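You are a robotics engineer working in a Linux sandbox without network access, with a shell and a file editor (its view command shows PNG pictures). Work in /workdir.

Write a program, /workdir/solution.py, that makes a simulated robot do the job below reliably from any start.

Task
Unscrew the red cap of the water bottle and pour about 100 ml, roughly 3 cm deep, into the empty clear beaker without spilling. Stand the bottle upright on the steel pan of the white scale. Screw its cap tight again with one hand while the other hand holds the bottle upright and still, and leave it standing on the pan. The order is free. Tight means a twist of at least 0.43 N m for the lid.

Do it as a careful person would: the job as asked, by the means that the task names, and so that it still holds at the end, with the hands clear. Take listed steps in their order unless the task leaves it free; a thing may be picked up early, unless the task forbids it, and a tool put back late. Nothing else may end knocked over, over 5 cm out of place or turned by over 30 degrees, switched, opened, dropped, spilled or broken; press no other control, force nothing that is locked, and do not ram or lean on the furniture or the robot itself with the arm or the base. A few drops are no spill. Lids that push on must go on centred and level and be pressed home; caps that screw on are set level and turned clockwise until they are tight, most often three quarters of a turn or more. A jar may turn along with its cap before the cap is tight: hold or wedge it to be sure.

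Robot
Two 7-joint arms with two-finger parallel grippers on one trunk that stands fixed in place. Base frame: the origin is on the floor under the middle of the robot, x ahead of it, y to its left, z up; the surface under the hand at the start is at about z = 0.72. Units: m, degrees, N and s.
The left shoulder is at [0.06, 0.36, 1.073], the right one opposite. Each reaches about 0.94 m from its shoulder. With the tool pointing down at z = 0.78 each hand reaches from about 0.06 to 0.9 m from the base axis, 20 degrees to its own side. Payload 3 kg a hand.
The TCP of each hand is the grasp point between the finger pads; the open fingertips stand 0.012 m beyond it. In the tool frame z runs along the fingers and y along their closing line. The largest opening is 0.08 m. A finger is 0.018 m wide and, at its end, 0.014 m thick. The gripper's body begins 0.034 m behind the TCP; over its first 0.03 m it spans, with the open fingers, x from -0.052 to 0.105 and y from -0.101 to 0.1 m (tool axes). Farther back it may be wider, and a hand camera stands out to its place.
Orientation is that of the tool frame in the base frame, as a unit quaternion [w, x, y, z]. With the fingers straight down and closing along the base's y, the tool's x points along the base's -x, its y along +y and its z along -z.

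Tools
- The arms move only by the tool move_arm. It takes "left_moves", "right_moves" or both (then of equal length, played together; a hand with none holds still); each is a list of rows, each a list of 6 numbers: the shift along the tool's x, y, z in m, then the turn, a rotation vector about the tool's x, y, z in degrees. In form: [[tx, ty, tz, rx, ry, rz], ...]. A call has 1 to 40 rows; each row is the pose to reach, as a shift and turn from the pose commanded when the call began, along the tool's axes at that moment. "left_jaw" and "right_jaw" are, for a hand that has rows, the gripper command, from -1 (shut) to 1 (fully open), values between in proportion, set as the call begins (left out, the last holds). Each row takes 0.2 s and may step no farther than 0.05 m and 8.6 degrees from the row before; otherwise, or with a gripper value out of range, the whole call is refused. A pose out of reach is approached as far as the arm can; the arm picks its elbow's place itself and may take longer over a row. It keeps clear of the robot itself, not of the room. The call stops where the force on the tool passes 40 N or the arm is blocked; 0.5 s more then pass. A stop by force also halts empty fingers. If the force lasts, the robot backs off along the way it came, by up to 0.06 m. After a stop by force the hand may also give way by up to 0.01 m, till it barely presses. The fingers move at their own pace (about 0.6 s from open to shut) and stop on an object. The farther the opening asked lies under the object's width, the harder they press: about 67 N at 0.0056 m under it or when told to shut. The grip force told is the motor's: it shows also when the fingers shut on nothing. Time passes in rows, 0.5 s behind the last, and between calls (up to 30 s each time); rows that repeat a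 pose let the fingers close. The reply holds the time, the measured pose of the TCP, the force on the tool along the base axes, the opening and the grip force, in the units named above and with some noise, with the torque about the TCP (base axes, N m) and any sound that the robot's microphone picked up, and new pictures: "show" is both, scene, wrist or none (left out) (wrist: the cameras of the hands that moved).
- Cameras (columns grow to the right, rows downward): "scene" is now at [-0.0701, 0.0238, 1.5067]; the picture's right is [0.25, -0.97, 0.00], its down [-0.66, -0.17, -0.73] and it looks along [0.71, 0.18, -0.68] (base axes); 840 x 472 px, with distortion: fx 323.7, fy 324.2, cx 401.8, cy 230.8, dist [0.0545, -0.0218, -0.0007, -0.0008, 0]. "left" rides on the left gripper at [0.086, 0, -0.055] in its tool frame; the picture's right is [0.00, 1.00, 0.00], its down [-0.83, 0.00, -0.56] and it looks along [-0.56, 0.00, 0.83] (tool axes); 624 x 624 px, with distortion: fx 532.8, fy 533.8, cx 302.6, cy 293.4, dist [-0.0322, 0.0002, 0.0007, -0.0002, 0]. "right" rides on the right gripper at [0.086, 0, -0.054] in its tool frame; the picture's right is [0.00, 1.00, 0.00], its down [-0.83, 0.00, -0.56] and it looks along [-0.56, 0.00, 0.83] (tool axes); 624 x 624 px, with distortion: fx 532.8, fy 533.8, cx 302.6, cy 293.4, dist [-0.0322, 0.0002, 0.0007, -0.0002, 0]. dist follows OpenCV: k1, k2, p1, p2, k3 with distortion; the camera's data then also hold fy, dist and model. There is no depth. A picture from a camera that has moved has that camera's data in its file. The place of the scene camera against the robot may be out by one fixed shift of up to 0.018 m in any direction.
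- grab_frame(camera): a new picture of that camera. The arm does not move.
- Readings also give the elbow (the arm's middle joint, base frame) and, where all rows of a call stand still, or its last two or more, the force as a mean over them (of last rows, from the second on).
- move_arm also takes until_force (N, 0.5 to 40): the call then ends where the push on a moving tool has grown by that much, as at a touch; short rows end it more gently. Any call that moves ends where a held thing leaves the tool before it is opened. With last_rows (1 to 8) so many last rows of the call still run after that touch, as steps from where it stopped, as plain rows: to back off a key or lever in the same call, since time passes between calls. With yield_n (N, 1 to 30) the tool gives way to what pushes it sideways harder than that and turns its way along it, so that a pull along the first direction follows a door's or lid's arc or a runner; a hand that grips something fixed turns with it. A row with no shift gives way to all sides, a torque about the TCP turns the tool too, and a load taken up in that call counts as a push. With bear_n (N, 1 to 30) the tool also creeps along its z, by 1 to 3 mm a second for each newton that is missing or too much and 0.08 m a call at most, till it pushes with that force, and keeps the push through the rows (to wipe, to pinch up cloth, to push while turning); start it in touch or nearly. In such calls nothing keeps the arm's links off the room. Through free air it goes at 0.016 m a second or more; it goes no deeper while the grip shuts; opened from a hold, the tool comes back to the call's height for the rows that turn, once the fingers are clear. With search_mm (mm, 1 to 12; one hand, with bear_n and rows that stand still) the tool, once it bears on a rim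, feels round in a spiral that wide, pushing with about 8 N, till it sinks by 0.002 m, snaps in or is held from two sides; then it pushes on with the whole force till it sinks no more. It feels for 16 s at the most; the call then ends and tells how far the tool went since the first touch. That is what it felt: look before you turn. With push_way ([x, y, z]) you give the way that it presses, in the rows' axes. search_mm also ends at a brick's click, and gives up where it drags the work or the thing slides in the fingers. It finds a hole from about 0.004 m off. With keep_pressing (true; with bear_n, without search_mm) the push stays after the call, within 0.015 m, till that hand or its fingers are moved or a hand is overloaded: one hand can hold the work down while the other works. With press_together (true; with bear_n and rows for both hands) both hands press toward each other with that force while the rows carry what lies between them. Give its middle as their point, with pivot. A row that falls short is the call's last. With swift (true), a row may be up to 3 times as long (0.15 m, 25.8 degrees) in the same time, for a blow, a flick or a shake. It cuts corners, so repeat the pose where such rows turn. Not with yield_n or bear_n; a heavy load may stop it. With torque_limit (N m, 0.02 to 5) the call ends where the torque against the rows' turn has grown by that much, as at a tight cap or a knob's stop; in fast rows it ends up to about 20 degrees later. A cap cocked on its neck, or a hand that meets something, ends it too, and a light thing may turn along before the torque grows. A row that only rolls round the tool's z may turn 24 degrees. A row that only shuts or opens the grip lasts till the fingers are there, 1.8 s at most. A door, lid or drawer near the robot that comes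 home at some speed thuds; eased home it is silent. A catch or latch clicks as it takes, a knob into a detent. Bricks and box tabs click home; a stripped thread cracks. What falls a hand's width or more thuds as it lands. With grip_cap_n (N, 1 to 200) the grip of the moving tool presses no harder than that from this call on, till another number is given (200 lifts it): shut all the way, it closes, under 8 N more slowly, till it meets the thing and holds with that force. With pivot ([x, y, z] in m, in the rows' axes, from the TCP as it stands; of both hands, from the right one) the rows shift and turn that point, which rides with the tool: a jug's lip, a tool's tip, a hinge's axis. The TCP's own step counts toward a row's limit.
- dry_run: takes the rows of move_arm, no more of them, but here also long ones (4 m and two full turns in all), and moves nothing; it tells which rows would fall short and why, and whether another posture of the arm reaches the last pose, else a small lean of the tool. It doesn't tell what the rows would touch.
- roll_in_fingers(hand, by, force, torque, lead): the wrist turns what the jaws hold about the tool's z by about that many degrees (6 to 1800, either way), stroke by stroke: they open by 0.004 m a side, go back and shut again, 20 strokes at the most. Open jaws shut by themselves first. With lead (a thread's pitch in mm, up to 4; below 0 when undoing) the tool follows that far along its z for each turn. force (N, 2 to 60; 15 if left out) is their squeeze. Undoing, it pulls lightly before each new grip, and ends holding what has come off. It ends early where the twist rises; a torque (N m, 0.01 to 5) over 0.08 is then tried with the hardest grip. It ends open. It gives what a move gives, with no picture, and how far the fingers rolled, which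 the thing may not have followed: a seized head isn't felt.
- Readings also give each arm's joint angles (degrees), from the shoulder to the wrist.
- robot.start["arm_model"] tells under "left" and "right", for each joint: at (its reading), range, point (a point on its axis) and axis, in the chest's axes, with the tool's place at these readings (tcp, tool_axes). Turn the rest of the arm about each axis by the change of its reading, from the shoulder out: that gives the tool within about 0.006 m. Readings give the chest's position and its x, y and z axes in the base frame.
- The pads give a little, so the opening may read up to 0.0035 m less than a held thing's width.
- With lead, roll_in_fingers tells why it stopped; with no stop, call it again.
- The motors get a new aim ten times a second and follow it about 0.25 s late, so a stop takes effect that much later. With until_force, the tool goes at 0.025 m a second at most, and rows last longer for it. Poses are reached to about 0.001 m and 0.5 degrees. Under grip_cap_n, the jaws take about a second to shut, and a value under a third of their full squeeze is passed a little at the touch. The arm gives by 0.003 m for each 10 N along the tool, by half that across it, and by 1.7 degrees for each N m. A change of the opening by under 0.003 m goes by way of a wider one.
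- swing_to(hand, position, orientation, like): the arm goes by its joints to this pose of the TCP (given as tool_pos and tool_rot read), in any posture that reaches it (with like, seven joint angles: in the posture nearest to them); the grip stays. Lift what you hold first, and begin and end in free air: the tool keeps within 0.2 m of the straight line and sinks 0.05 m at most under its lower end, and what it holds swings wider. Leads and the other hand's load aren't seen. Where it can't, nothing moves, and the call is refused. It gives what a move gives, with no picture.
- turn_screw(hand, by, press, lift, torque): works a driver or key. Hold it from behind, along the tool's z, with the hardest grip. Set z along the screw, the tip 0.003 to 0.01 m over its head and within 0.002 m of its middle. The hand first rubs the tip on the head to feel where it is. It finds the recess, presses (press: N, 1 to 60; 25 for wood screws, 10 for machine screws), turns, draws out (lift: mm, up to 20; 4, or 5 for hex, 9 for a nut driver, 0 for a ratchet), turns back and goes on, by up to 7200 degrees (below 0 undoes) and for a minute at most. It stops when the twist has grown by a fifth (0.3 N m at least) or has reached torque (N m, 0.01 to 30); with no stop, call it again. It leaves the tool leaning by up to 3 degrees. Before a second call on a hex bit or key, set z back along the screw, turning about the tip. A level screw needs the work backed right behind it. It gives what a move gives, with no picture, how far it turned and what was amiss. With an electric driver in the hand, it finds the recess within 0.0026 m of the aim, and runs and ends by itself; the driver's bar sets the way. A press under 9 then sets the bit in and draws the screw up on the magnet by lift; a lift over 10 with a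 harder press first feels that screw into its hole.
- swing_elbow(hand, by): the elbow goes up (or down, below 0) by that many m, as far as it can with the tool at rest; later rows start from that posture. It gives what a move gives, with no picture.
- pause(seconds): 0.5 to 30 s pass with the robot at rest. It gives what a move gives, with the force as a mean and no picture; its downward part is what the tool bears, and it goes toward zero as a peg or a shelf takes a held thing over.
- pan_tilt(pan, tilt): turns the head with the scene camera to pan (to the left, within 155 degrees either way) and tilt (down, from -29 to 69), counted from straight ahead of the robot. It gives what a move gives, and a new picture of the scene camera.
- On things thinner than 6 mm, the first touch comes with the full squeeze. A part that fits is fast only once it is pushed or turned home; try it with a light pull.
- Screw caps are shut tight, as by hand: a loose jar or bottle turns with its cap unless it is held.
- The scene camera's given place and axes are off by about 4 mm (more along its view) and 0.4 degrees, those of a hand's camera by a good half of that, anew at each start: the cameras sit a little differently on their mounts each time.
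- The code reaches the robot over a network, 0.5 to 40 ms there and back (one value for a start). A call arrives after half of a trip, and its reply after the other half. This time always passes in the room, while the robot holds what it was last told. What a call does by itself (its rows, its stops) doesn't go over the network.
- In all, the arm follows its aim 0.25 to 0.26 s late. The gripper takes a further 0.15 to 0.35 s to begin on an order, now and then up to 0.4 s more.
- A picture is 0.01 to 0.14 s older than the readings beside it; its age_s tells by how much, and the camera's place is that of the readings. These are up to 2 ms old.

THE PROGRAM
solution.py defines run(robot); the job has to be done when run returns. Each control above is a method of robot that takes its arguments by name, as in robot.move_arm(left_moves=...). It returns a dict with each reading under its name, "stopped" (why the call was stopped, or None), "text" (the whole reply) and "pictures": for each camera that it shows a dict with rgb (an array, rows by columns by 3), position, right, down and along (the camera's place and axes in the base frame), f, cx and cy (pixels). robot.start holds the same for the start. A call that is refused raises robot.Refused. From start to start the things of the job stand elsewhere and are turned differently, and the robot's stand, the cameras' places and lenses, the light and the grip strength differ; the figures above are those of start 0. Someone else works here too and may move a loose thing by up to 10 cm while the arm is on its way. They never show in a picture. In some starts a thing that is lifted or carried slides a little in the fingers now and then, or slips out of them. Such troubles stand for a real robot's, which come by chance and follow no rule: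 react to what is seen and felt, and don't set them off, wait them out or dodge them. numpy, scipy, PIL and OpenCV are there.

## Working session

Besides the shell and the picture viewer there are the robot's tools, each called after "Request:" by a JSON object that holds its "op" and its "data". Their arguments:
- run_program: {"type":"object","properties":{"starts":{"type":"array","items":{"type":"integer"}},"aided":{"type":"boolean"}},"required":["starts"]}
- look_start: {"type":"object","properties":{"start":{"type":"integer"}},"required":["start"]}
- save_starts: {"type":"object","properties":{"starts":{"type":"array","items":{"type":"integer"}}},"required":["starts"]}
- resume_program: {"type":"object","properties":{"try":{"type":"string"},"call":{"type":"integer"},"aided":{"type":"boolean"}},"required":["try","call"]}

Start 0 reads:
clock: 0.0
left_tool_pos: [0.5013, 0.262, 1.1099]
left_tool_rot: [0.0, 0.0, 1.0, 0.0]
left_wrist_force: [-0.4, -0.8, 0.0]
left_torque: [0.01, -0.01, 0.02]
left_gripper_width: 0.0797
left_grip_force: 0.0
left_joint angles: [5.4, -18.3, 6.5, 132.3, 2.2, 65.8, 10.7]
left_elbow: [0.0377, 0.3522, 1.3995]
right_tool_pos: [0.534, -0.09, 1.1548]
right_tool_rot: [0.0, 0.0, 1.0, 0.0]
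right_wrist_force: [0.4, 0.4, 0.4]
right_torque: [0.0, -0.02, 0.02]
right_gripper_width: 0.08
right_grip_force: 0.1
right_joint angles: [23.3, -3.0, 6.2, 109.6, 0.3, 73.3, 29.4]
right_elbow: [0.1174, -0.326, 1.3933]
chest position: [-0.0, 0.0001, 1.0731]
chest axes: [[1.0, -0.0002, 0.0], [0.0002, 1.0, 0.0], [0.0, 0.0, 1.0]]
head pan, tilt: [14.3, 43.0]
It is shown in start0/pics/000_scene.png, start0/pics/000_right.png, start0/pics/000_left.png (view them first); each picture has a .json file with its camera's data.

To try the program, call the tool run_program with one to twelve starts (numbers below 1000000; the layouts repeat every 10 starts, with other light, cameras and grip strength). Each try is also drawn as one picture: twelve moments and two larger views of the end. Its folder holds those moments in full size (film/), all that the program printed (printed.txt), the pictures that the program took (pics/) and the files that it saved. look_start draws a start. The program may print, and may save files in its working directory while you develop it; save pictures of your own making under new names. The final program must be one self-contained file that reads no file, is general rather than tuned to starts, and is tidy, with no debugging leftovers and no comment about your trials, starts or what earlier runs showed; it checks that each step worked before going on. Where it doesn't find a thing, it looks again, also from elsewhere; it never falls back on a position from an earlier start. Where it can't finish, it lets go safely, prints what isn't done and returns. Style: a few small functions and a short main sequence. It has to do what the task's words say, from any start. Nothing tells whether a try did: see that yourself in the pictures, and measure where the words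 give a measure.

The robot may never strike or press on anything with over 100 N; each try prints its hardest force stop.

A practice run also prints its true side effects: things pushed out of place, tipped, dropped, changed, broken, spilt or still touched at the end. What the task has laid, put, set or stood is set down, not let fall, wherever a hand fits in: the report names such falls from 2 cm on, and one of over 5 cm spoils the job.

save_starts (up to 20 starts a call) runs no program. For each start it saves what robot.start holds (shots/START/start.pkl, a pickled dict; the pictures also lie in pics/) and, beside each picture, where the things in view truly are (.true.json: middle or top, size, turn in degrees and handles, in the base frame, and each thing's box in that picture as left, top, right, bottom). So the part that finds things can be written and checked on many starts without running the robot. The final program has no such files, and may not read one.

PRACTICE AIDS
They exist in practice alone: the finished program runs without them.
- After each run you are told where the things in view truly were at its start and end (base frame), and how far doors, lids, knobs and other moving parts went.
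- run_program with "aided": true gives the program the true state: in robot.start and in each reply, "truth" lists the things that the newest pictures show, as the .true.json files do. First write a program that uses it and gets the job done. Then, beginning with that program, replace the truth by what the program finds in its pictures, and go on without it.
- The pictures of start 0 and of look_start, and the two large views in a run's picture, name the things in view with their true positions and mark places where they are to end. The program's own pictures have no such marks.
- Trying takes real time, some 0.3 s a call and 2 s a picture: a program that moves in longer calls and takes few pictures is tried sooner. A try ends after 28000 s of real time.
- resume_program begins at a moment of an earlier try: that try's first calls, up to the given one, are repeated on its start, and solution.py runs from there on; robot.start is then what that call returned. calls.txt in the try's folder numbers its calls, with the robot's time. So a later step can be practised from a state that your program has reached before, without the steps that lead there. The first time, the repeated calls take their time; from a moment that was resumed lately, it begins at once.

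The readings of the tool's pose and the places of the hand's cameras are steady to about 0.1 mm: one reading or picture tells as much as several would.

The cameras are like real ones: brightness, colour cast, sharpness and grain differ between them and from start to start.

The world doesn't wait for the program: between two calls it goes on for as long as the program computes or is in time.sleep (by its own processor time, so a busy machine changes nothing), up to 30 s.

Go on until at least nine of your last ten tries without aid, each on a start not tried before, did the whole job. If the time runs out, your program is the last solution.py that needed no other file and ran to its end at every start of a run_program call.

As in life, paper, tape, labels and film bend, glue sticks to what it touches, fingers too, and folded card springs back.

```bash
cd /workdir; ls -laR . | head -50; cat start0/pics/*.json; nproc; python3 -c "import cv2, numpy, scipy; print(cv2.__version__, numpy.__version__, scipy.__version__)"
```

```text
.:
total 16
drwxr-xr-x  4 agent agent 4096 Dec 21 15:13 .
drwxr-xr-x 22 root  root  4096 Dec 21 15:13 ..
drwxr-xr-x  2 agent agent 4096 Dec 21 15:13 pics
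drwxr-xr-x  3 agent agent 4096 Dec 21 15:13 start0

./pics:
total 8
drwxr-xr-x 2 agent agent 4096 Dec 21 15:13 .
drwxr-xr-x 4 agent agent 4096 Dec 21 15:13 ..

./start0:
total 12
drwxr-xr-x 3 agent agent 4096 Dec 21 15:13 .
drwxr-xr-x 4 agent agent 4096 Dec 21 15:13 ..
drwxr-xr-x 2 agent agent 4096 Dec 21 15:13 pics

./start0/pics:
total 1424
drwxr-xr-x 2 agent agent   4096 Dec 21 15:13 .
drwxr-xr-x 3 agent agent   4096 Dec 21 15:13 ..
-rw-r--r-- 1 agent agent    275 Jan  1  1970 000_left.json
-rw-r--r-- 1 agent agent 461637 Jan  1  1970 000_left.png
-rw-r--r-- 1 agent agent    276 Jan  1  1970 000_right.json
-rw-r--r-- 1 agent agent 460277 Jan  1  1970 000_right.png
-rw-r--r-- 1 agent agent    278 Jan  1  1970 000_scene.json
-rw-r--r-- 1 agent agent 509710 Jan  1  1970 000_scene.png
{"position": [0.4153, 0.2623, 1.1645], "right": [0.0001, 1.0, -0.0006], "down": [0.8271, 0.0002, 0.5621], "along": [0.5621, -0.0006, -0.8271], "f": 532.8, "cx": 302.6, "cy": 293.4, "fy": 533.8, "dist": [-0.0322, 0.0002, 0.0007, -0.0002, 0], "model": "radial", "age_s": 0.124}{"position": [0.4482, -0.0898, 1.2098], "right": [0.0004, 1.0, -0.0008], "down": [0.8271, 0.0001, 0.5621], "along": [0.5621, -0.0009, -0.8271], "f": 532.8, "cx": 302.6, "cy": 293.4, "fy": 533.8, "dist": [-0.0322, 0.0002, 0.0007, -0.0002, 0], "model": "radial", "age_s": 0.126}{"position": [-0.0701, 0.0238, 1.5067], "right": [0.2461, -0.9692, 0.0], "down": [-0.6614, -0.1679, -0.731], "along": [0.7085, 0.1799, -0.6824], "f": 323.7, "cx": 401.8, "cy": 230.8, "fy": 324.2, "dist": [0.0545, -0.0218, -0.0007, -0.0008, 0], "model": "radial", "age_s": 0.114}2
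4.12.0 2.3.5 1.16.1
```

View /workdir/start0/pics/000_scene.png

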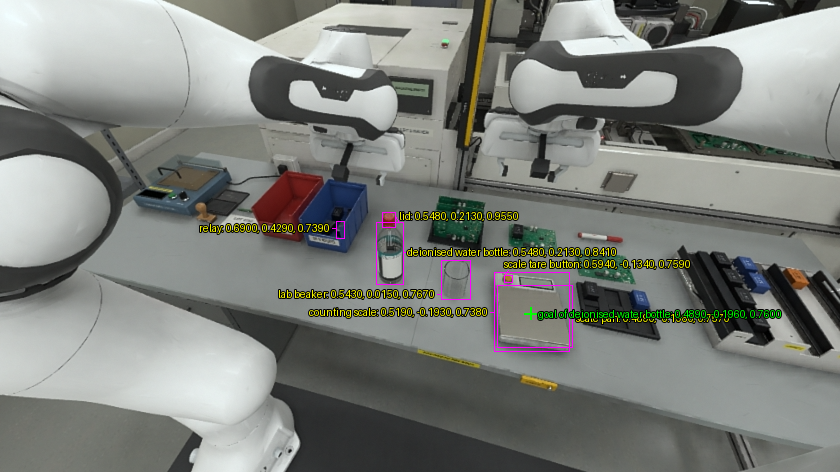

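View /workdir/start0/pics/000_right.png

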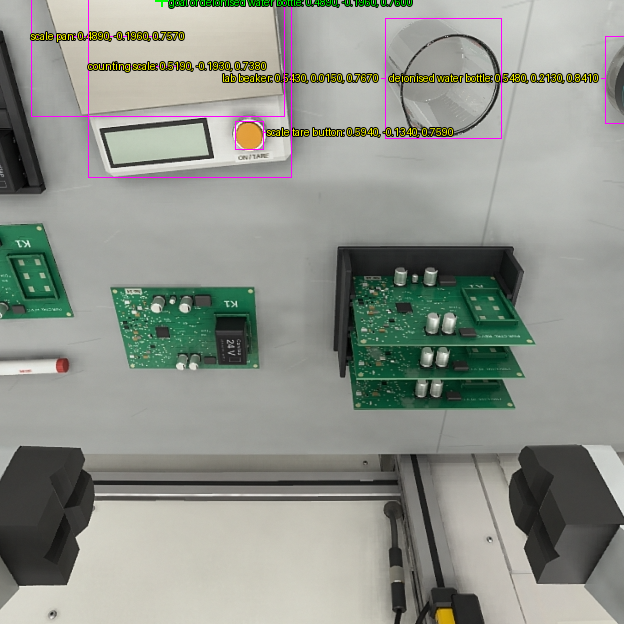

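View /workdir/start0/pics/000_left.png

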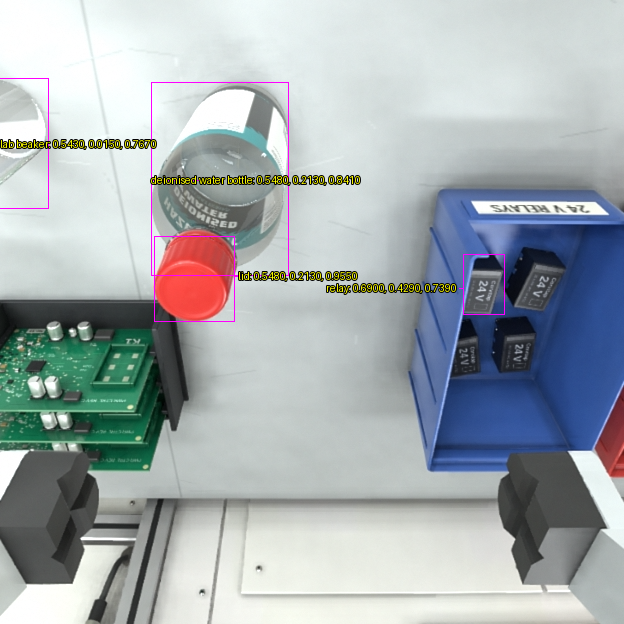

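Request:
{"op": "save_starts", "data": {"starts": [0,1,2,3,4,5,6,7,8,9,10,11,12,13,14,15,16,17,18,19]}}

```text
shots/0: start.pkl, pics/000_scene.true.json, pics/000_right.true.json, pics/000_left.true.json
shots/1: start.pkl, pics/000_scene.true.json, pics/000_right.true.json, pics/000_left.true.json
shots/2: start.pkl, pics/000_scene.true.json, pics/000_right.true.json, pics/000_left.true.json
shots/3: start.pkl, pics/000_scene.true.json, pics/000_right.true.json, pics/000_left.true.json
shots/4: start.pkl, pics/000_scene.true.json, pics/000_right.true.json, pics/000_left.true.json
shots/5: start.pkl, pics/000_scene.true.json, pics/000_right.true.json, pics/000_left.true.json
shots/6: start.pkl, pics/000_scene.true.json, pics/000_right.true.json, pics/000_left.true.json
shots/7: start.pkl, pics/000_scene.true.json, pics/000_right.true.json, pics/000_left.true.json
shots/8: start.pkl, pics/000_scene.true.json, pics/000_right.true.json, pics/000_left.true.json
shots/9: start.pkl, pics/000_scene.true.json, pics/000_right.true.json, pics/000_left.true.json
shots/10: start.pkl, pics/000_scene.true.json, pics/000_right.true.json, pics/000_left.true.json
shots/11: start.pkl, pics/000_scene.true.json, pics/000_right.true.json, pics/000_left.true.json
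shots/12: start.pkl, pics/000_scene.true.json, pics/000_right.true.json, pics/000_left.true.json
shots/13: start.pkl, pics/000_scene.true.json, pics/000_right.true.json, pics/000_left.true.json
shots/14: start.pkl, pics/000_scene.true.json, pics/000_right.true.json, pics/000_left.true.json
shots/15: start.pkl, pics/000_scene.true.json, pics/000_right.true.json, pics/000_left.true.json
shots/16: start.pkl, pics/000_scene.true.json, pics/000_right.true.json, pics/000_left.true.json
shots/17: start.pkl, pics/000_scene.true.json, pics/000_right.true.json, pics/000_left.true.json
shots/18: start.pkl, pics/000_scene.true.json, pics/000_right.true.json, pics/000_left.true.json
shots/19: start.pkl, pics/000_scene.true.json, pics/000_right.true.json, pics/000_left.true.json
```

```bash
cd /workdir; ls -R shots/0; cat shots/0/pics/000_scene.true.json; echo; python3 -c "
import pickle
d=pickle.load(open('shots/0/start.pkl','rb'))
for k,v in d.items():
    if k=='pictures':
        for c,p in v.items(): print(c,{a:(b if a!='rgb' else b.shape) for a,b in p.items()})
    else: print(k,':',v)
"
```

```text
shots/0:
pics
start.pkl

shots/0/pics:
000_left.json
000_left.png
000_left.true.json
000_right.json
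000_right.png
000_right.true.json
000_scene.json
000_scene.png
000_scene.true.json
{"time_s": 0.0, "things": [{"name": "deionised water bottle", "centre": [0.548, 0.213, 0.841], "size": [0.076, 0.076, 0.243], "yaw": 55.0, "tilt": 0, "foot_top_z": [0.72, 0.963], "box": [376, 222, 403, 284]}, {"name": "lab beaker", "centre": [0.543, 0.015, 0.767], "size": [0.075, 0.071, 0.095], "yaw": 140.0, "tilt": 0, "foot_top_z": [0.72, 0.815], "box": [441, 260, 470, 299]}, {"name": "top of the scale pan", "top": [0.489, -0.196, 0.76], "size": [0.164, 0.154], "yaw": 95.0}, {"name": "lid", "centre": [0.548, 0.213, 0.955], "size": [0.035, 0.035, 0.022], "yaw": 55.0, "tilt": 0, "foot_top_z": [0.944, 0.966], "box": [382, 212, 395, 227]}, {"name": "scale tare button", "centre": [0.594, -0.134, 0.759], "handles": [[0.594, -0.134, 0.763]], "moves": "slides", "axis": [0.0, 0.0, -1.0], "now": -0.0, "shut_open": [0.0, 0.004], "box": [504, 275, 512, 282]}, {"name": "scale pan", "centre": [0.489, -0.196, 0.757], "moves": "slides", "axis": [0.0, 0.0, -1.0], "now": 0.0002, "shut_open": [0.0, 0.004], "box": [497, 285, 572, 347]}, {"name": "counting scale", "centre": [0.519, -0.193, 0.738], "size": [0.17, 0.22, 0.037], "yaw": 95.0, "tilt": 0, "foot_top_z": [0.72, 0.757], "box": [494, 272, 569, 351]}, {"name": "relay", "centre": [0.69, 0.429, 0.739], "size": [0.032, 0.05, 0.03], "yaw": -92.0, "tilt": 0, "foot_top_z": [0.724, 0.754], "box": [336, 221, 344, 238]}]}
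stopped : None
text : clock: 0.0
left_tool_pos: [0.5013, 0.262, 1.1099]
left_tool_rot: [0.0, 0.0, 1.0, 0.0]
left_wrist_force: [-0.4, -0.8, 0.0]
left_torque: [0.01, -0.01, 0.02]
left_gripper_width: 0.0797
left_grip_force: 0.0
left_joint angles: [5.4, -18.3, 6.5, 132.3, 2.2, 65.8, 10.7]
left_elbow: [0.0377, 0.3522, 1.3995]
right_tool_pos: [0.534, -0.09, 1.1548]
right_tool_rot: [0.0, 0.0, 1.0, 0.0]
right_wrist_force: [0.4, 0.4, 0.4]
right_torque: [0.0, -0.02, 0.02]
right_gripper_width: 0.08
right_grip_force: 0.1
right_joint angles: [23.3, -3.0, 6.2, 109.6, 0.3, 73.3, 29.4]
right_elbow: [0.1174, -0.326, 1.3933]
chest position: [-0.0, 0.0001, 1.0731]
chest axes: [[1.0, -0.0002, 0.0], [0.0002, 1.0, 0.0], [0.0, 0.0, 1.0]]
head pan, tilt: [14.3, 43.0]
clock : 0.0
left_tool_pos : [0.5013, 0.262, 1.1099]
left_tool_rot : [0.0, 0.0, 1.0, 0.0]
left_wrist_force : [-0.4, -0.8, 0.0]
left_torque : [0.01, -0.01, 0.02]
left_gripper_width : 0.0797
left_grip_force : 0.0
left_joint angles : [5.4, -18.3, 6.5, 132.3, 2.2, 65.8, 10.7]
left_elbow : [0.0377, 0.3522, 1.3995]
right_tool_pos : [0.534, -0.09, 1.1548]
right_tool_rot : [0.0, 0.0, 1.0, 0.0]
right_wrist_force : [0.4, 0.4, 0.4]
right_torque : [0.0, -0.02, 0.02]
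right_gripper_width : 0.08
right_grip_force : 0.1
right_joint angles : [23.3, -3.0, 6.2, 109.6, 0.3, 73.3, 29.4]
right_elbow : [0.1174, -0.326, 1.3933]
chest position : [-0.0, 0.0001, 1.0731]
chest axes : [[1.0, -0.0002, 0.0], [0.0002, 1.0, 0.0], [0.0, 0.0, 1.0]]
head pan, tilt : [14.3, 43.0]
scene {'position': array([-0.0701,  0.0238,  1.5067]), 'right': array([ 0.2461, -0.9692,  0.    ]), 'down': array([-0.6614, -0.1679, -0.731 ]), 'along': array([ 0.7085,  0.1799, -0.6824]), 'f': 323.7, 'cx': 401.8, 'cy': 230.8, 'fy': 324.2, 'dist': array([ 0.0545, -0.0218, -0.0007, -0.0008,  0.    ]), 'model': 'radial', 'age_s': 0.114, 'rgb': (472, 840, 3)}
right {'position': array([ 0.4482, -0.0898,  1.2098]), 'right': array([ 4.e-04,  1.e+00, -8.e-04]), 'down': array([8.271e-01, 1.000e-04, 5.621e-01]), 'along': array([ 0.5621, -0.0009, -0.8271]), 'f': 532.8, 'cx': 302.6, 'cy': 293.4, 'fy': 533.8, 'dist': array([-0.0322,  0.0002,  0.0007, -0.0002,  0.    ]), 'model': 'radial', 'age_s': 0.126, 'rgb': (624, 624, 3)}
left {'position': array([0.4153, 0.2623, 1.1645]), 'right': array([ 1.e-04,  1.e+00, -6.e-04]), 'down': array([8.271e-01, 2.000e-04, 5.621e-01]), 'along': array([ 5.621e-01, -6.000e-04, -8.271e-01]), 'f': 532.8, 'cx': 302.6, 'cy': 293.4, 'fy': 533.8, 'dist': array([-0.0322,  0.0002,  0.0007, -0.0002,  0.    ]), 'model': 'radial', 'age_s': 0.124, 'rgb': (624, 624, 3)}
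arm_model : {'left': {'at': [5.45, -18.27, 6.47, 132.33, 2.22, 65.85, 10.67], 'range': [[-164.0, 164.0], [-99.0, 99.0], [-164.0, 164.0], [6.0, 174.0], [-164.0, 164.0], [-33.0, 179.0], [-209.0, 119.0]], 'point': [[0.06, 0.36, 0.0], [0.06, 0.36, 0.0], [-0.0386, 0.3694, 0.3001], [0.038, 0.3528, 0.3258], [0.4149, 0.2784, 0.2438], [0.4149, 0.2784, 0.2438], [0.5013, 0.2621, 0.1368]], 'axis': [[0.0, 0.0, -1.0], [0.0949, 0.9955, 0.0], [0.3121, -0.0298, -0.9496], [0.2009, 0.979, 0.0353], [-0.8966, 0.1692, 0.4092], [0.1854, 0.9827, 0.0], [0.0001, 0.0, 1.0]], 'slides': [False, False, False, False, False, False, False], 'tcp': [0.5013, 0.2621, 0.0368], 'tool_axes': [[-1.0, 0.0002, 0.0001], [0.0002, 1.0, 0.0], [-0.0001, 0.0, -1.0]]}, 'right': {'at': [23.31, -2.98, 6.23, 109.65, 0.32, 73.31, 29.44], 'range': [[-164.0, 164.0], [-99.0, 99.0], [-164.0, 164.0], [6.0, 174.0], [-164.0, 164.0], [-33.0, 179.0], [-209.0, 119.0]], 'point': [[0.06, -0.36, 0.0], [0.06, -0.36, 0.0], [0.0449, -0.3665, 0.3156], [0.1166, -0.3259, 0.3198], [0.4573, -0.1331, 0.2886], [0.4573, -0.1331, 0.2886], [0.534, -0.0899, 0.1817]], 'axis': [[0.0, 0.0, 1.0], [-0.3956, 0.9184, 0.0], [-0.0478, -0.0206, 0.9986], [-0.4928, 0.8701, -0.0056], [0.8343, 0.4707, -0.287], [-0.4914, 0.8709, -0.0003], [0.0003, -0.0002, -1.0]], 'slides': [False, False, False, False, False, False, False], 'tcp': [0.534, -0.0899, 0.0817], 'tool_axes': [[-1.0, 0.0002, -0.0003], [0.0002, 1.0, -0.0002], [0.0003, -0.0002, -1.0]]}}
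```

```bash
cd /workdir; cat > /tmp/s.py <<'E'
import pickle, json, numpy as np, cv2
ims=[]
for s in range(20):
    d=pickle.load(open(f'shots/{s}/start.pkl','rb'))
    t=json.load(open(f'shots/{s}/pics/000_scene.true.json'))
    print('==',s,d['left_tool_pos'],d['right_tool_pos'],d['chest position'],d['head pan, tilt'], d['left_tool_rot'], d['pictures']['scene']['position'])
    for th in t['things']:
        if th['name'] in('deionised water bottle','lab beaker','top of the scale pan','lid','counting scale') : print('   ',th['name'],th.get('centre',th.get('top')),th.get('size'),th.get('yaw'),th.get('foot_top_z'))
        elif th['name'] not in ('scale pan','scale tare button'): print('   *',th['name'],th.get('centre'))
    ims.append(d['pictures']['scene']['rgb'][:,:,::-1])
for k in range(0,10,4):
    g=ims[k:k+4]
    cv2.imwrite(f'/tmp/m{k}.png',np.vstack([np.hstack(g[:2]),np.hstack(g[2:4])]))
E
python3 /tmp/s.py
```

```text
== 0 [0.5013, 0.262, 1.1099] [0.534, -0.09, 1.1548] [-0.0, 0.0001, 1.0731] [14.3, 43.0] [0.0, 0.0, 1.0, 0.0] [-0.0701  0.0238  1.5067]
    deionised water bottle [0.548, 0.213, 0.841] [0.076, 0.076, 0.243] 55.0 [0.72, 0.963]
    lab beaker [0.543, 0.015, 0.767] [0.075, 0.071, 0.095] 140.0 [0.72, 0.815]
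    top of the scale pan [0.489, -0.196, 0.76] [0.164, 0.154] 95.0 None
    lid [0.548, 0.213, 0.955] [0.035, 0.035, 0.022] 55.0 [0.944, 0.966]
    counting scale [0.519, -0.193, 0.738] [0.17, 0.22, 0.037] 95.0 [0.72, 0.757]
   * relay [0.69, 0.429, 0.739]
== 1 [0.5182, 0.2418, 1.1858] [0.546, -0.2228, 1.1441] [0.0, 0.0001, 1.0732] [-5.7, 54.0] [0.0, 0.0, 1.0, 0.0] [-0.0799 -0.0084  1.4893]
    deionised water bottle [0.452, 0.107, 0.841] [0.076, 0.076, 0.243] 133.0 [0.72, 0.963]
    lab beaker [0.628, 0.016, 0.767] [0.075, 0.071, 0.095] -100.0 [0.72, 0.815]
    top of the scale pan [0.54, -0.258, 0.76] [0.164, 0.154] -175.0 None
    lid [0.452, 0.107, 0.955] [0.035, 0.035, 0.022] 133.0 [0.944, 0.966]
    counting scale [0.537, -0.228, 0.738] [0.17, 0.22, 0.037] -175.0 [0.72, 0.757]
== 2 [0.4591, 0.5074, 1.1495] [0.4839, -0.0338, 1.1414] [0.0, -0.0001, 1.073] [7.7, 39.4] [0.0, 0.0, 1.0, 0.0] [-0.0646  0.0135  1.513 ]
    deionised water bottle [0.572, 0.374, 0.841] [0.076, 0.076, 0.243] -101.0 [0.72, 0.963]
    lab beaker [0.788, 0.154, 0.767] [0.075, 0.071, 0.095] -15.0 [0.72, 0.815]
    top of the scale pan [0.693, -0.005, 0.76] [0.164, 0.154] -79.0 None
    lid [0.572, 0.374, 0.955] [0.035, 0.035, 0.022] -101.0 [0.944, 0.966]
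    counting scale [0.664, -0.011, 0.738] [0.17, 0.22, 0.037] -79.0 [0.72, 0.757]
== 3 [0.4716, 0.474, 1.1794] [0.6053, -0.0137, 1.1841] [-0.0, -0.0001, 1.073] [17.8, 50.7] [0.0, 0.0, 1.0, 0.0] [-0.0797  0.0271  1.4943]
    deionised water bottle [0.519, 0.338, 0.841] [0.076, 0.076, 0.243] 43.0 [0.72, 0.963]
    lab beaker [0.555, 0.148, 0.767] [0.075, 0.071, 0.095] 173.0 [0.72, 0.815]
    top of the scale pan [0.701, -0.061, 0.76] [0.164, 0.154] 111.0 None
    lid [0.519, 0.338, 0.955] [0.035, 0.035, 0.022] 43.0 [0.944, 0.966]
== 4 [0.5569, 0.2398, 1.1032] [0.544, -0.1378, 1.1315] [0.0, -0.0, 1.0729] [-8.9, 59.3] [0.0, 0.0, 1.0, 0.0] [-0.0876 -0.012   1.4819]
    deionised water bottle [0.484, 0.151, 0.841] [0.076, 0.076, 0.243] -57.0 [0.72, 0.963]
    lab beaker [0.447, -0.051, 0.767] [0.075, 0.071, 0.095] 105.0 [0.72, 0.815]
    top of the scale pan [0.602, -0.196, 0.76] [0.164, 0.154] 86.0 None
    lid [0.484, 0.151, 0.955] [0.035, 0.035, 0.022] -57.0 [0.944, 0.966]
    counting scale [0.632, -0.198, 0.738] [0.17, 0.22, 0.037] 86.0 [0.72, 0.757]
   * relay [0.64, 0.429, 0.739]
   * stock bin [0.665, 0.455, 0.782]
   * relay [0.72, 0.427, 0.739]
   * relay [0.635, 0.483, 0.739]
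== 5 [0.5212, 0.196, 1.1381] [0.6231, -0.2637, 1.1266] [0.0, 0.0, 1.0731] [-15.0, 45.6] [0.0, 0.0, 1.0, 0.0] [-0.0729 -0.0245  1.5025]
    deionised water bottle [0.484, -0.032, 0.841] [0.076, 0.076, 0.243] -39.0 [0.72, 0.963]
    lab beaker [0.664, 0.086, 0.767] [0.075, 0.071, 0.095] -103.0 [0.72, 0.815]
    top of the scale pan [0.601, -0.223, 0.76] [0.164, 0.154] 4.0 None
    lid [0.484, -0.032, 0.955] [0.035, 0.035, 0.022] -39.0 [0.944, 0.966]
    counting scale [0.603, -0.253, 0.738] [0.17, 0.22, 0.037] 4.0 [0.72, 0.757]
   * relay [0.711, -0.458, 0.738]
== 6 [0.5351, 0.3047, 1.1293] [0.6126, -0.1328, 1.1241] [0.0, 0.0002, 1.073] [-11.4, 55.4] [0.0, 0.0, 1.0, 0.0] [-0.0831 -0.0163  1.4872]
    deionised water bottle [0.393, 0.248, 0.841] [0.076, 0.076, 0.243] 61.0 [0.72, 0.963]
    lab beaker [0.585, -0.036, 0.767] [0.075, 0.071, 0.095] -169.0 [0.72, 0.815]
    top of the scale pan [0.547, -0.27, 0.76] [0.164, 0.154] -90.0 None
    lid [0.393, 0.248, 0.955] [0.035, 0.035, 0.022] 61.0 [0.944, 0.966]
   * circuit board [0.671, -0.06, 0.784]
   * circuit board [0.711, -0.06, 0.784]
   * circuit board [0.751, -0.06, 0.784]
   * board rack [0.716, -0.06, 0.745]
   * stock bin [0.715, 0.355, 0.782]
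   * relay [0.69, 0.329, 0.739]
    counting scale [0.517, -0.27, 0.738] [0.17, 0.22, 0.037] -90.0 [0.72, 0.757]
   * relay [0.685, 0.383, 0.739]
   * relay [0.758, -0.268, 0.737]
== 7 [0.4652, 0.3816, 1.1586] [0.5981, -0.0785, 1.1668] [-0.0001, -0.0001, 1.073] [12.7, 54.1] [0.0, 0.0, 1.0, 0.0] [-0.0817  0.0186  1.4892]
    deionised water bottle [0.549, 0.3, 0.841] [0.076, 0.076, 0.243] 138.0 [0.72, 0.963]
    lab beaker [0.544, -0.001, 0.767] [0.075, 0.071, 0.095] -172.0 [0.72, 0.815]
    top of the scale pan [0.686, -0.294, 0.76] [0.164, 0.154] -175.0 None
    lid [0.549, 0.3, 0.955] [0.035, 0.035, 0.022] 138.0 [0.944, 0.966]
== 8 [0.6185, 0.3235, 1.1715] [0.663, -0.1051, 1.1702] [0.0, -0.0001, 1.0728] [-9.7, 47.3] [0.0, 0.0, 1.0, 0.0] [-0.0729 -0.0155  1.4996]
    deionised water bottle [0.572, 0.213, 0.841] [0.076, 0.076, 0.243] 66.0 [0.72, 0.963]
    lab beaker [0.84, 0.059, 0.767] [0.075, 0.071, 0.095] -148.0 [0.72, 0.815]
    top of the scale pan [0.784, -0.191, 0.76] [0.164, 0.154] -108.0 None
    lid [0.572, 0.213, 0.955] [0.035, 0.035, 0.022] 66.0 [0.944, 0.966]
    counting scale [0.756, -0.181, 0.738] [0.17, 0.22, 0.037] -108.0 [0.72, 0.757]
== 9 [0.5436, 0.3022, 1.1418] [0.5218, -0.1012, 1.1536] [0.0, -0.0002, 1.0729] [-4.8, 46.7] [0.0, 0.0, 1.0, 0.0] [-0.0712 -0.0079  1.5007]
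    deionised water bottle [0.715, 0.212, 0.841] [0.076, 0.076, 0.243] -115.0 [0.72, 0.963]
    lab beaker [0.413, 0.118, 0.767] [0.075, 0.071, 0.095] -10.0 [0.72, 0.815]
    top of the scale pan [0.527, -0.192, 0.76] [0.164, 0.154] -68.0 None
    lid [0.715, 0.212, 0.955] [0.035, 0.035, 0.022] -115.0 [0.944, 0.966]
   * circuit board [0.643, 0.04, 0.784]
    counting scale [0.499, -0.203, 0.738] [0.17, 0.22, 0.037] -68.0 [0.72, 0.757]
   * stock bin [0.665, 0.455, 0.782]
   * circuit board [0.683, 0.04, 0.784]
   * relay [0.64, 0.429, 0.739]
   * circuit board [0.723, 0.04, 0.784]
== 10 [0.4465, 0.327, 1.2006] [0.634, -0.131, 1.1439] [0.0, 0.0001, 1.0732] [-16.0, 59.8] [0.0, 0.0, 1.0, 0.0] [-0.0905 -0.0212  1.4811]
    deionised water bottle [0.548, 0.213, 0.841] [0.076, 0.076, 0.243] 55.0 [0.72, 0.963]
    lab beaker [0.543, 0.015, 0.767] [0.075, 0.071, 0.095] 140.0 [0.72, 0.815]
    top of the scale pan [0.489, -0.196, 0.76] [0.164, 0.154] 95.0 None
    lid [0.548, 0.213, 0.955] [0.035, 0.035, 0.022] 55.0 [0.944, 0.966]
   * circuit board [0.747, 0.04, 0.784]
    counting scale [0.519, -0.193, 0.738] [0.17, 0.22, 0.037] 95.0 [0.72, 0.757]
   * circuit board [0.787, 0.04, 0.784]
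   * circuit board [0.827, 0.04, 0.784]
== 11 [0.6391, 0.2551, 1.1353] [0.4742, -0.2095, 1.1696] [-0.0, 0.0, 1.0731] [-5.0, 57.0] [0.0, 0.0, 1.0, 0.0] [-0.0839 -0.007   1.485 ]
    deionised water bottle [0.452, 0.107, 0.841] [0.076, 0.076, 0.243] 133.0 [0.72, 0.963]
    lab beaker [0.628, 0.016, 0.767] [0.075, 0.071, 0.095] -100.0 [0.72, 0.815]
    top of the scale pan [0.54, -0.258, 0.76] [0.164, 0.154] -175.0 None
    lid [0.452, 0.107, 0.955] [0.035, 0.035, 0.022] 133.0 [0.944, 0.966]
   * stock bin [0.665, 0.405, 0.782]
   * relay [0.64, 0.379, 0.739]
   * relay [0.72, 0.377, 0.739]
   * relay [0.635, 0.433, 0.739]
    counting scale [0.537, -0.228, 0.738] [0.17, 0.22, 0.037] -175.0 [0.72, 0.757]
   * relay [0.715, 0.431, 0.739]
== 12 [0.4309, 0.5058, 1.1114] [0.5411, -0.0271, 1.1206] [0.0001, -0.0001, 1.0729] [10.5, 41.0] [0.0, 0.0, 1.0, 0.0] [-0.0669  0.0181  1.5101]
    deionised water bottle [0.572, 0.374, 0.841] [0.076, 0.076, 0.243] -101.0 [0.72, 0.963]
    lab beaker [0.788, 0.154, 0.767] [0.075, 0.071, 0.095] -15.0 [0.72, 0.815]
    top of the scale pan [0.693, -0.005, 0.76] [0.164, 0.154] -79.0 None
    lid [0.572, 0.374, 0.955] [0.035, 0.035, 0.022] -101.0 [0.944, 0.966]
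    counting scale [0.664, -0.011, 0.738] [0.17, 0.22, 0.037] -79.0 [0.72, 0.757]
== 13 [0.3373, 0.3897, 1.1745] [0.6552, -0.083, 1.1898] [0.0, 0.0002, 1.0728] [3.7, 57.0] [0.0, 0.0, 1.0, 0.0] [-0.0838  0.0052  1.4849]
    deionised water bottle [0.519, 0.338, 0.841] [0.076, 0.076, 0.243] 43.0 [0.72, 0.963]
    lab beaker [0.555, 0.148, 0.767] [0.075, 0.071, 0.095] 173.0 [0.72, 0.815]
    top of the scale pan [0.701, -0.061, 0.76] [0.164, 0.154] 111.0 None
    lid [0.519, 0.338, 0.955] [0.035, 0.035, 0.022] 43.0 [0.944, 0.966]
== 14 [0.6061, 0.2794, 1.1004] [0.6167, -0.1811, 1.1981] [0.0001, 0.0, 1.0729] [6.8, 52.9] [0.0, 0.0, 1.0, 0.0] [-0.0787  0.0102  1.4909]
    deionised water bottle [0.484, 0.151, 0.841] [0.076, 0.076, 0.243] -57.0 [0.72, 0.963]
    lab beaker [0.447, -0.051, 0.767] [0.075, 0.071, 0.095] 105.0 [0.72, 0.815]
    top of the scale pan [0.602, -0.196, 0.76] [0.164, 0.154] 86.0 None
    lid [0.484, 0.151, 0.955] [0.035, 0.035, 0.022] -57.0 [0.944, 0.966]
   * stock bin [0.665, 0.455, 0.782]
   * relay [0.64, 0.429, 0.739]
   * relay [0.72, 0.427, 0.739]
   * relay [0.635, 0.483, 0.739]
   * relay [0.715, 0.481, 0.739]
== 15 [0.5177, 0.2097, 1.1178] [0.4775, -0.3027, 1.1008] [0.0001, 0.0001, 1.0729] [7.6, 50.9] [0.0, 0.0, 1.0, 0.0] [-0.0764  0.0118  1.494 ]
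    deionised water bottle [0.484, -0.032, 0.841] [0.076, 0.076, 0.243] -39.0 [0.72, 0.963]
    lab beaker [0.664, 0.086, 0.767] [0.075, 0.071, 0.095] -103.0 [0.72, 0.815]
    top of the scale pan [0.601, -0.223, 0.76] [0.164, 0.154] 4.0 None
    lid [0.484, -0.032, 0.955] [0.035, 0.035, 0.022] -39.0 [0.944, 0.966]
    counting scale [0.603, -0.253, 0.738] [0.17, 0.22, 0.037] 4.0 [0.72, 0.757]
   * relay [0.69, 0.379, 0.739]
== 16 [0.5659, 0.337, 1.1987] [0.5775, -0.1501, 1.1963] [-0.0001, -0.0001, 1.0729] [-5.2, 56.8] [0.0, 0.0, 1.0, 0.0] [-0.0836 -0.0073  1.4853]
    deionised water bottle [0.393, 0.248, 0.841] [0.076, 0.076, 0.243] 61.0 [0.72, 0.963]
    lab beaker [0.585, -0.036, 0.767] [0.075, 0.071, 0.095] -169.0 [0.72, 0.815]
    top of the scale pan [0.547, -0.27, 0.76] [0.164, 0.154] -90.0 None
    lid [0.393, 0.248, 0.955] [0.035, 0.035, 0.022] 61.0 [0.944, 0.966]
   * circuit board [0.671, -0.06, 0.784]
   * circuit board [0.711, -0.06, 0.784]
== 17 [0.5557, 0.4077, 1.1907] [0.4061, -0.0611, 1.1067] [0.0002, 0.0, 1.0728] [-0.6, 53.6] [0.0, 0.0, 1.0, 0.0] [-7.9100e-02 -9.0000e-04  1.4899e+00]
    deionised water bottle [0.549, 0.3, 0.841] [0.076, 0.076, 0.243] 138.0 [0.72, 0.963]
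    lab beaker [0.544, -0.001, 0.767] [0.075, 0.071, 0.095] -172.0 [0.72, 0.815]
    top of the scale pan [0.686, -0.294, 0.76] [0.164, 0.154] -175.0 None
    lid [0.549, 0.3, 0.955] [0.035, 0.035, 0.022] 138.0 [0.944, 0.966]
== 18 [0.5489, 0.2949, 1.1365] [0.5328, -0.1155, 1.13] [-0.0, -0.0001, 1.073] [-5.9, 40.3] [0.0, 0.0, 1.0, 0.0] [-0.0651 -0.0103  1.5114]
    deionised water bottle [0.572, 0.213, 0.841] [0.076, 0.076, 0.243] 66.0 [0.72, 0.963]
    lab beaker [0.84, 0.059, 0.767] [0.075, 0.071, 0.095] -148.0 [0.72, 0.815]
    top of the scale pan [0.784, -0.191, 0.76] [0.164, 0.154] -108.0 None
    lid [0.572, 0.213, 0.955] [0.035, 0.035, 0.022] 66.0 [0.944, 0.966]
== 19 [0.493, 0.3598, 1.1151] [0.5456, -0.1329, 1.0957] [0.0, -0.0002, 1.073] [-10.4, 44.3] [0.0, 0.0, 1.0, 0.0] [-0.07   -0.0172  1.5045]
    deionised water bottle [0.715, 0.212, 0.841] [0.076, 0.076, 0.243] -115.0 [0.72, 0.963]
    lab beaker [0.413, 0.118, 0.767] [0.075, 0.071, 0.095] -10.0 [0.72, 0.815]
    top of the scale pan [0.527, -0.192, 0.76] [0.164, 0.154] -68.0 None
    lid [0.715, 0.212, 0.955] [0.035, 0.035, 0.022] -115.0 [0.944, 0.966]
    counting scale [0.499, -0.203, 0.738] [0.17, 0.22, 0.037] -68.0 [0.72, 0.757]
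   * circuit board [0.643, 0.04, 0.784]
   * circuit board [0.683, 0.04, 0.784]
   * circuit board [0.723, 0.04, 0.784]
   * relay [0.73, -0.168, 0.737]
   * stock bin [0.665, 0.455, 0.782]
   * relay [0.64, 0.429, 0.739]
   * relay [0.635, 0.483, 0.739]
   * circuit board [0.728, -0.22, 0.73]
   * board rack [0.688, 0.04, 0.745]
```

View /tmp/m0.png

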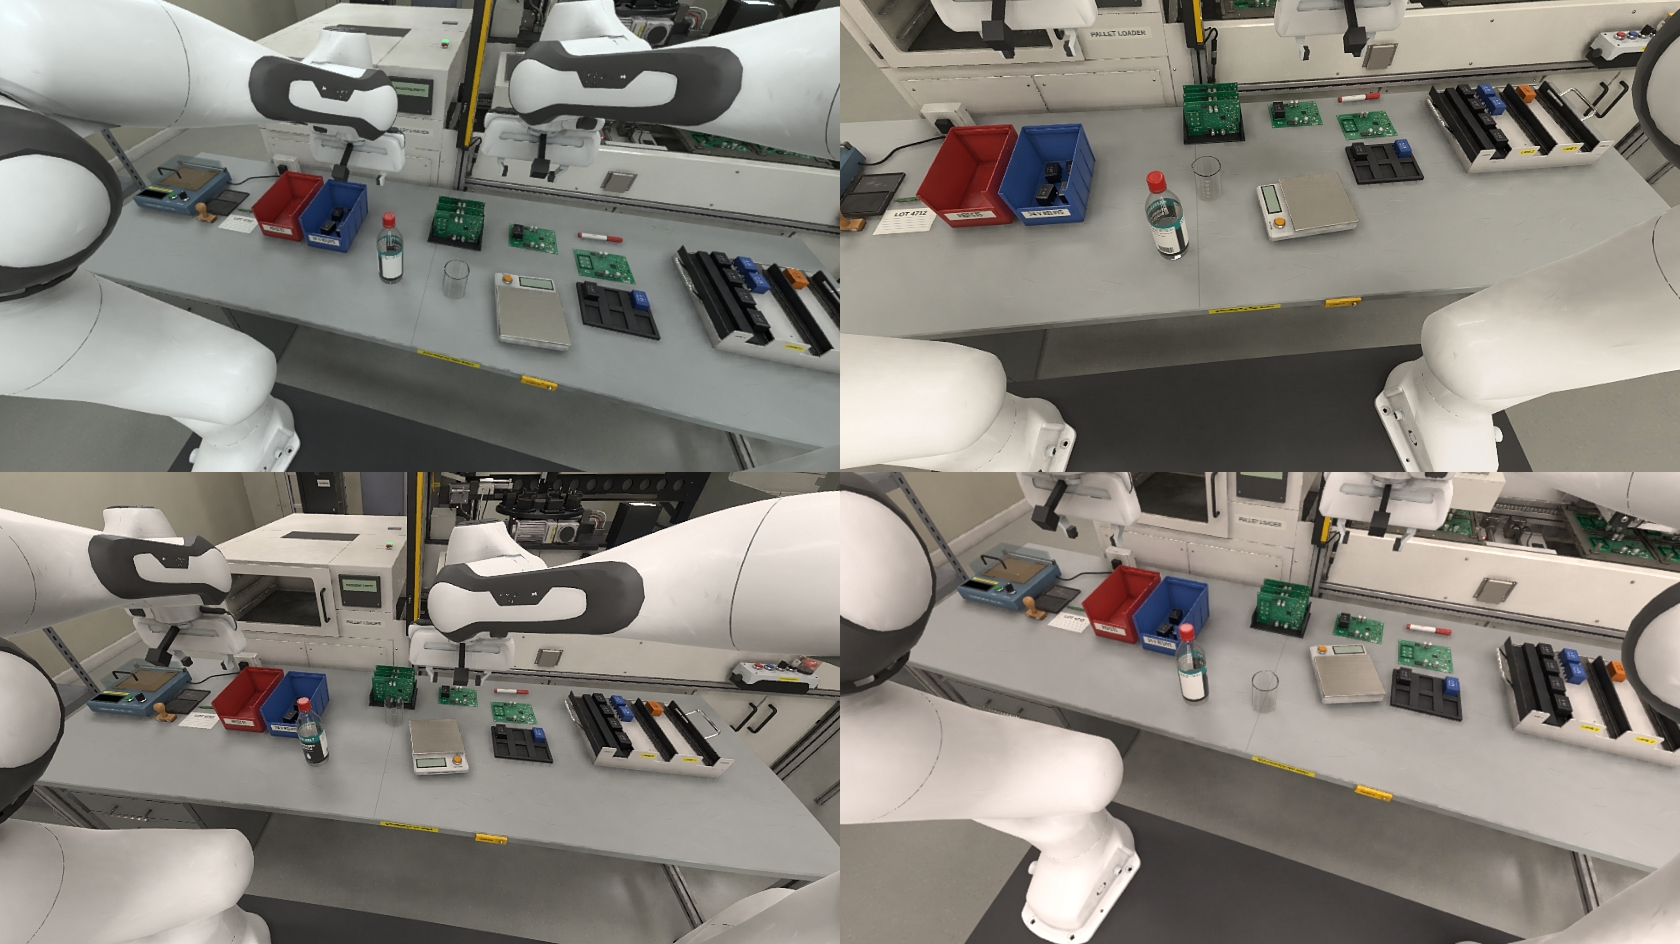

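View /tmp/m4.png

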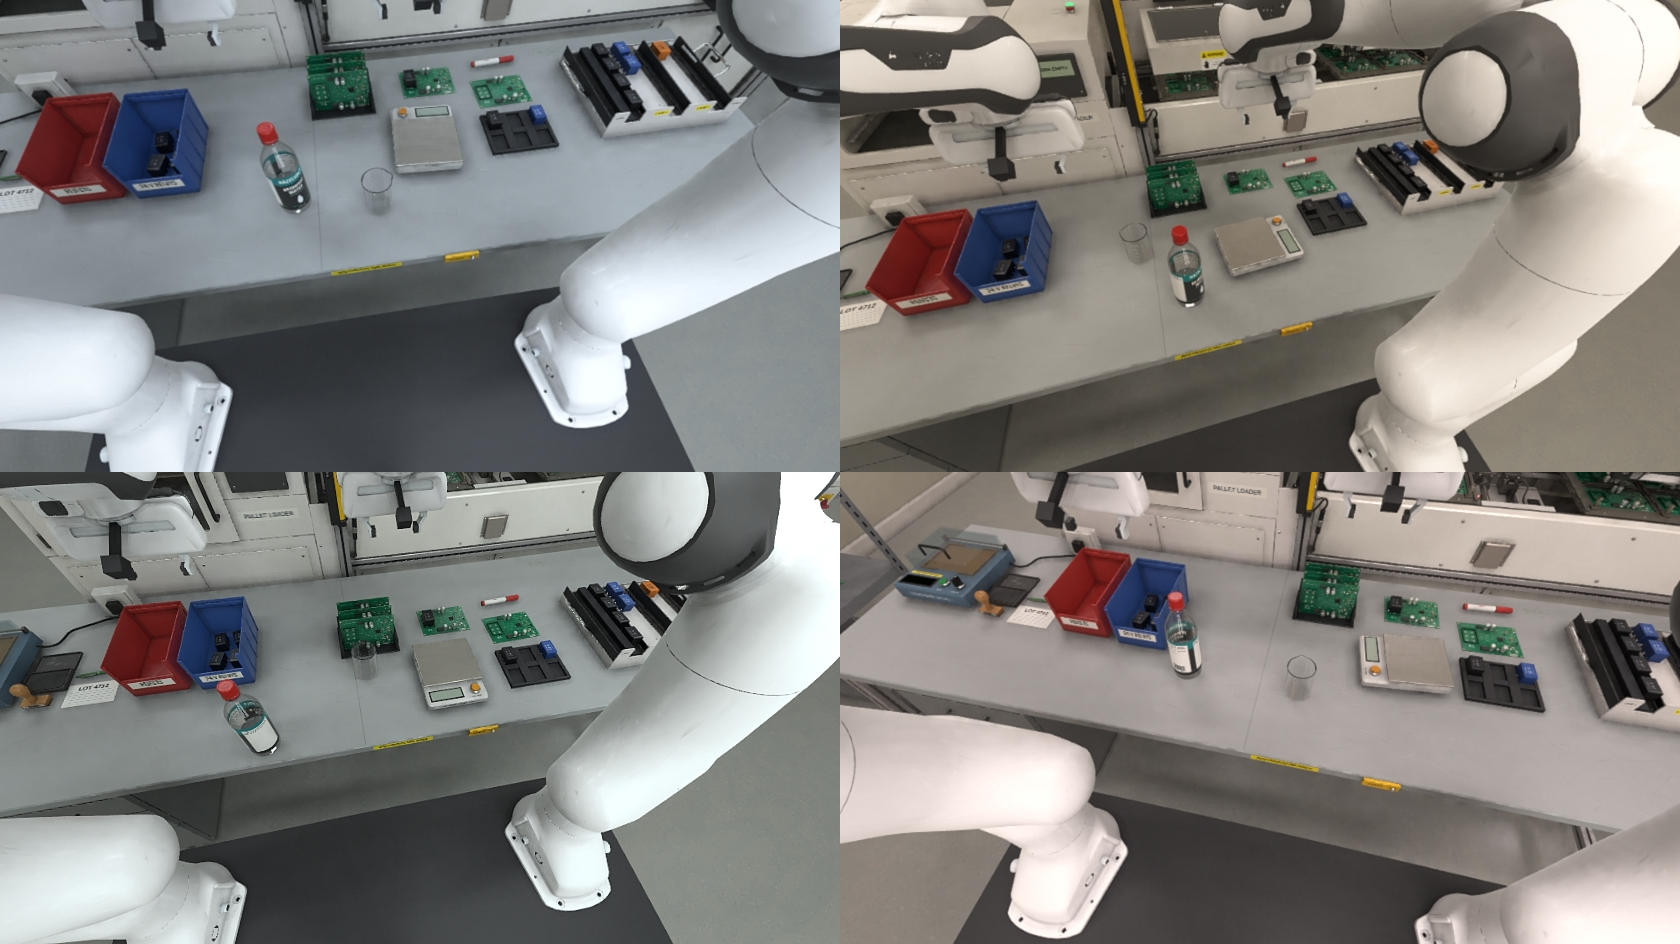

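View /tmp/m8.png

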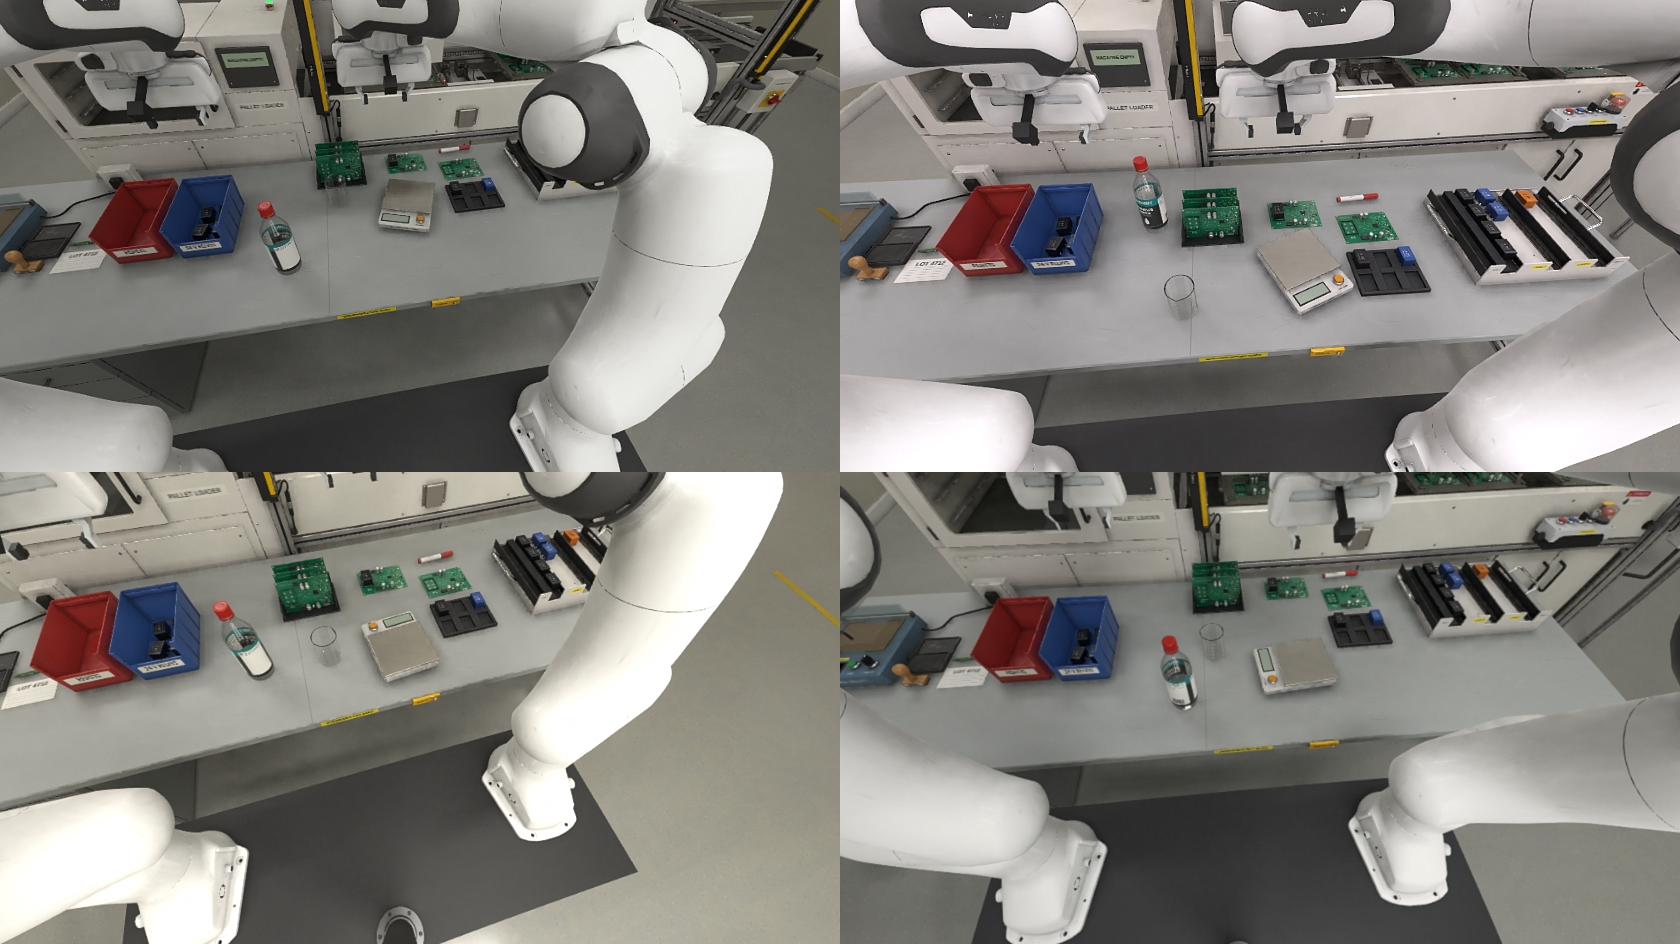

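```bash
cd /workdir; cat > /tmp/s.py <<'E'
import pickle, json, numpy as np, cv2
ims=[]
for s,c in [(0,'left'),(7,'left'),(9,'left'),(13,'left'),(2,'right'),(17,'right')]:
    d=pickle.load(open(f'shots/{s}/start.pkl','rb'))
    ims.append(d['pictures'][c]['rgb'][:,:,::-1])
cv2.imwrite('/tmp/m.png',np.vstack([np.hstack(ims[:3]),np.hstack(ims[3:])]))
E
python3 /tmp/s.py
```

```text
(no output)
```

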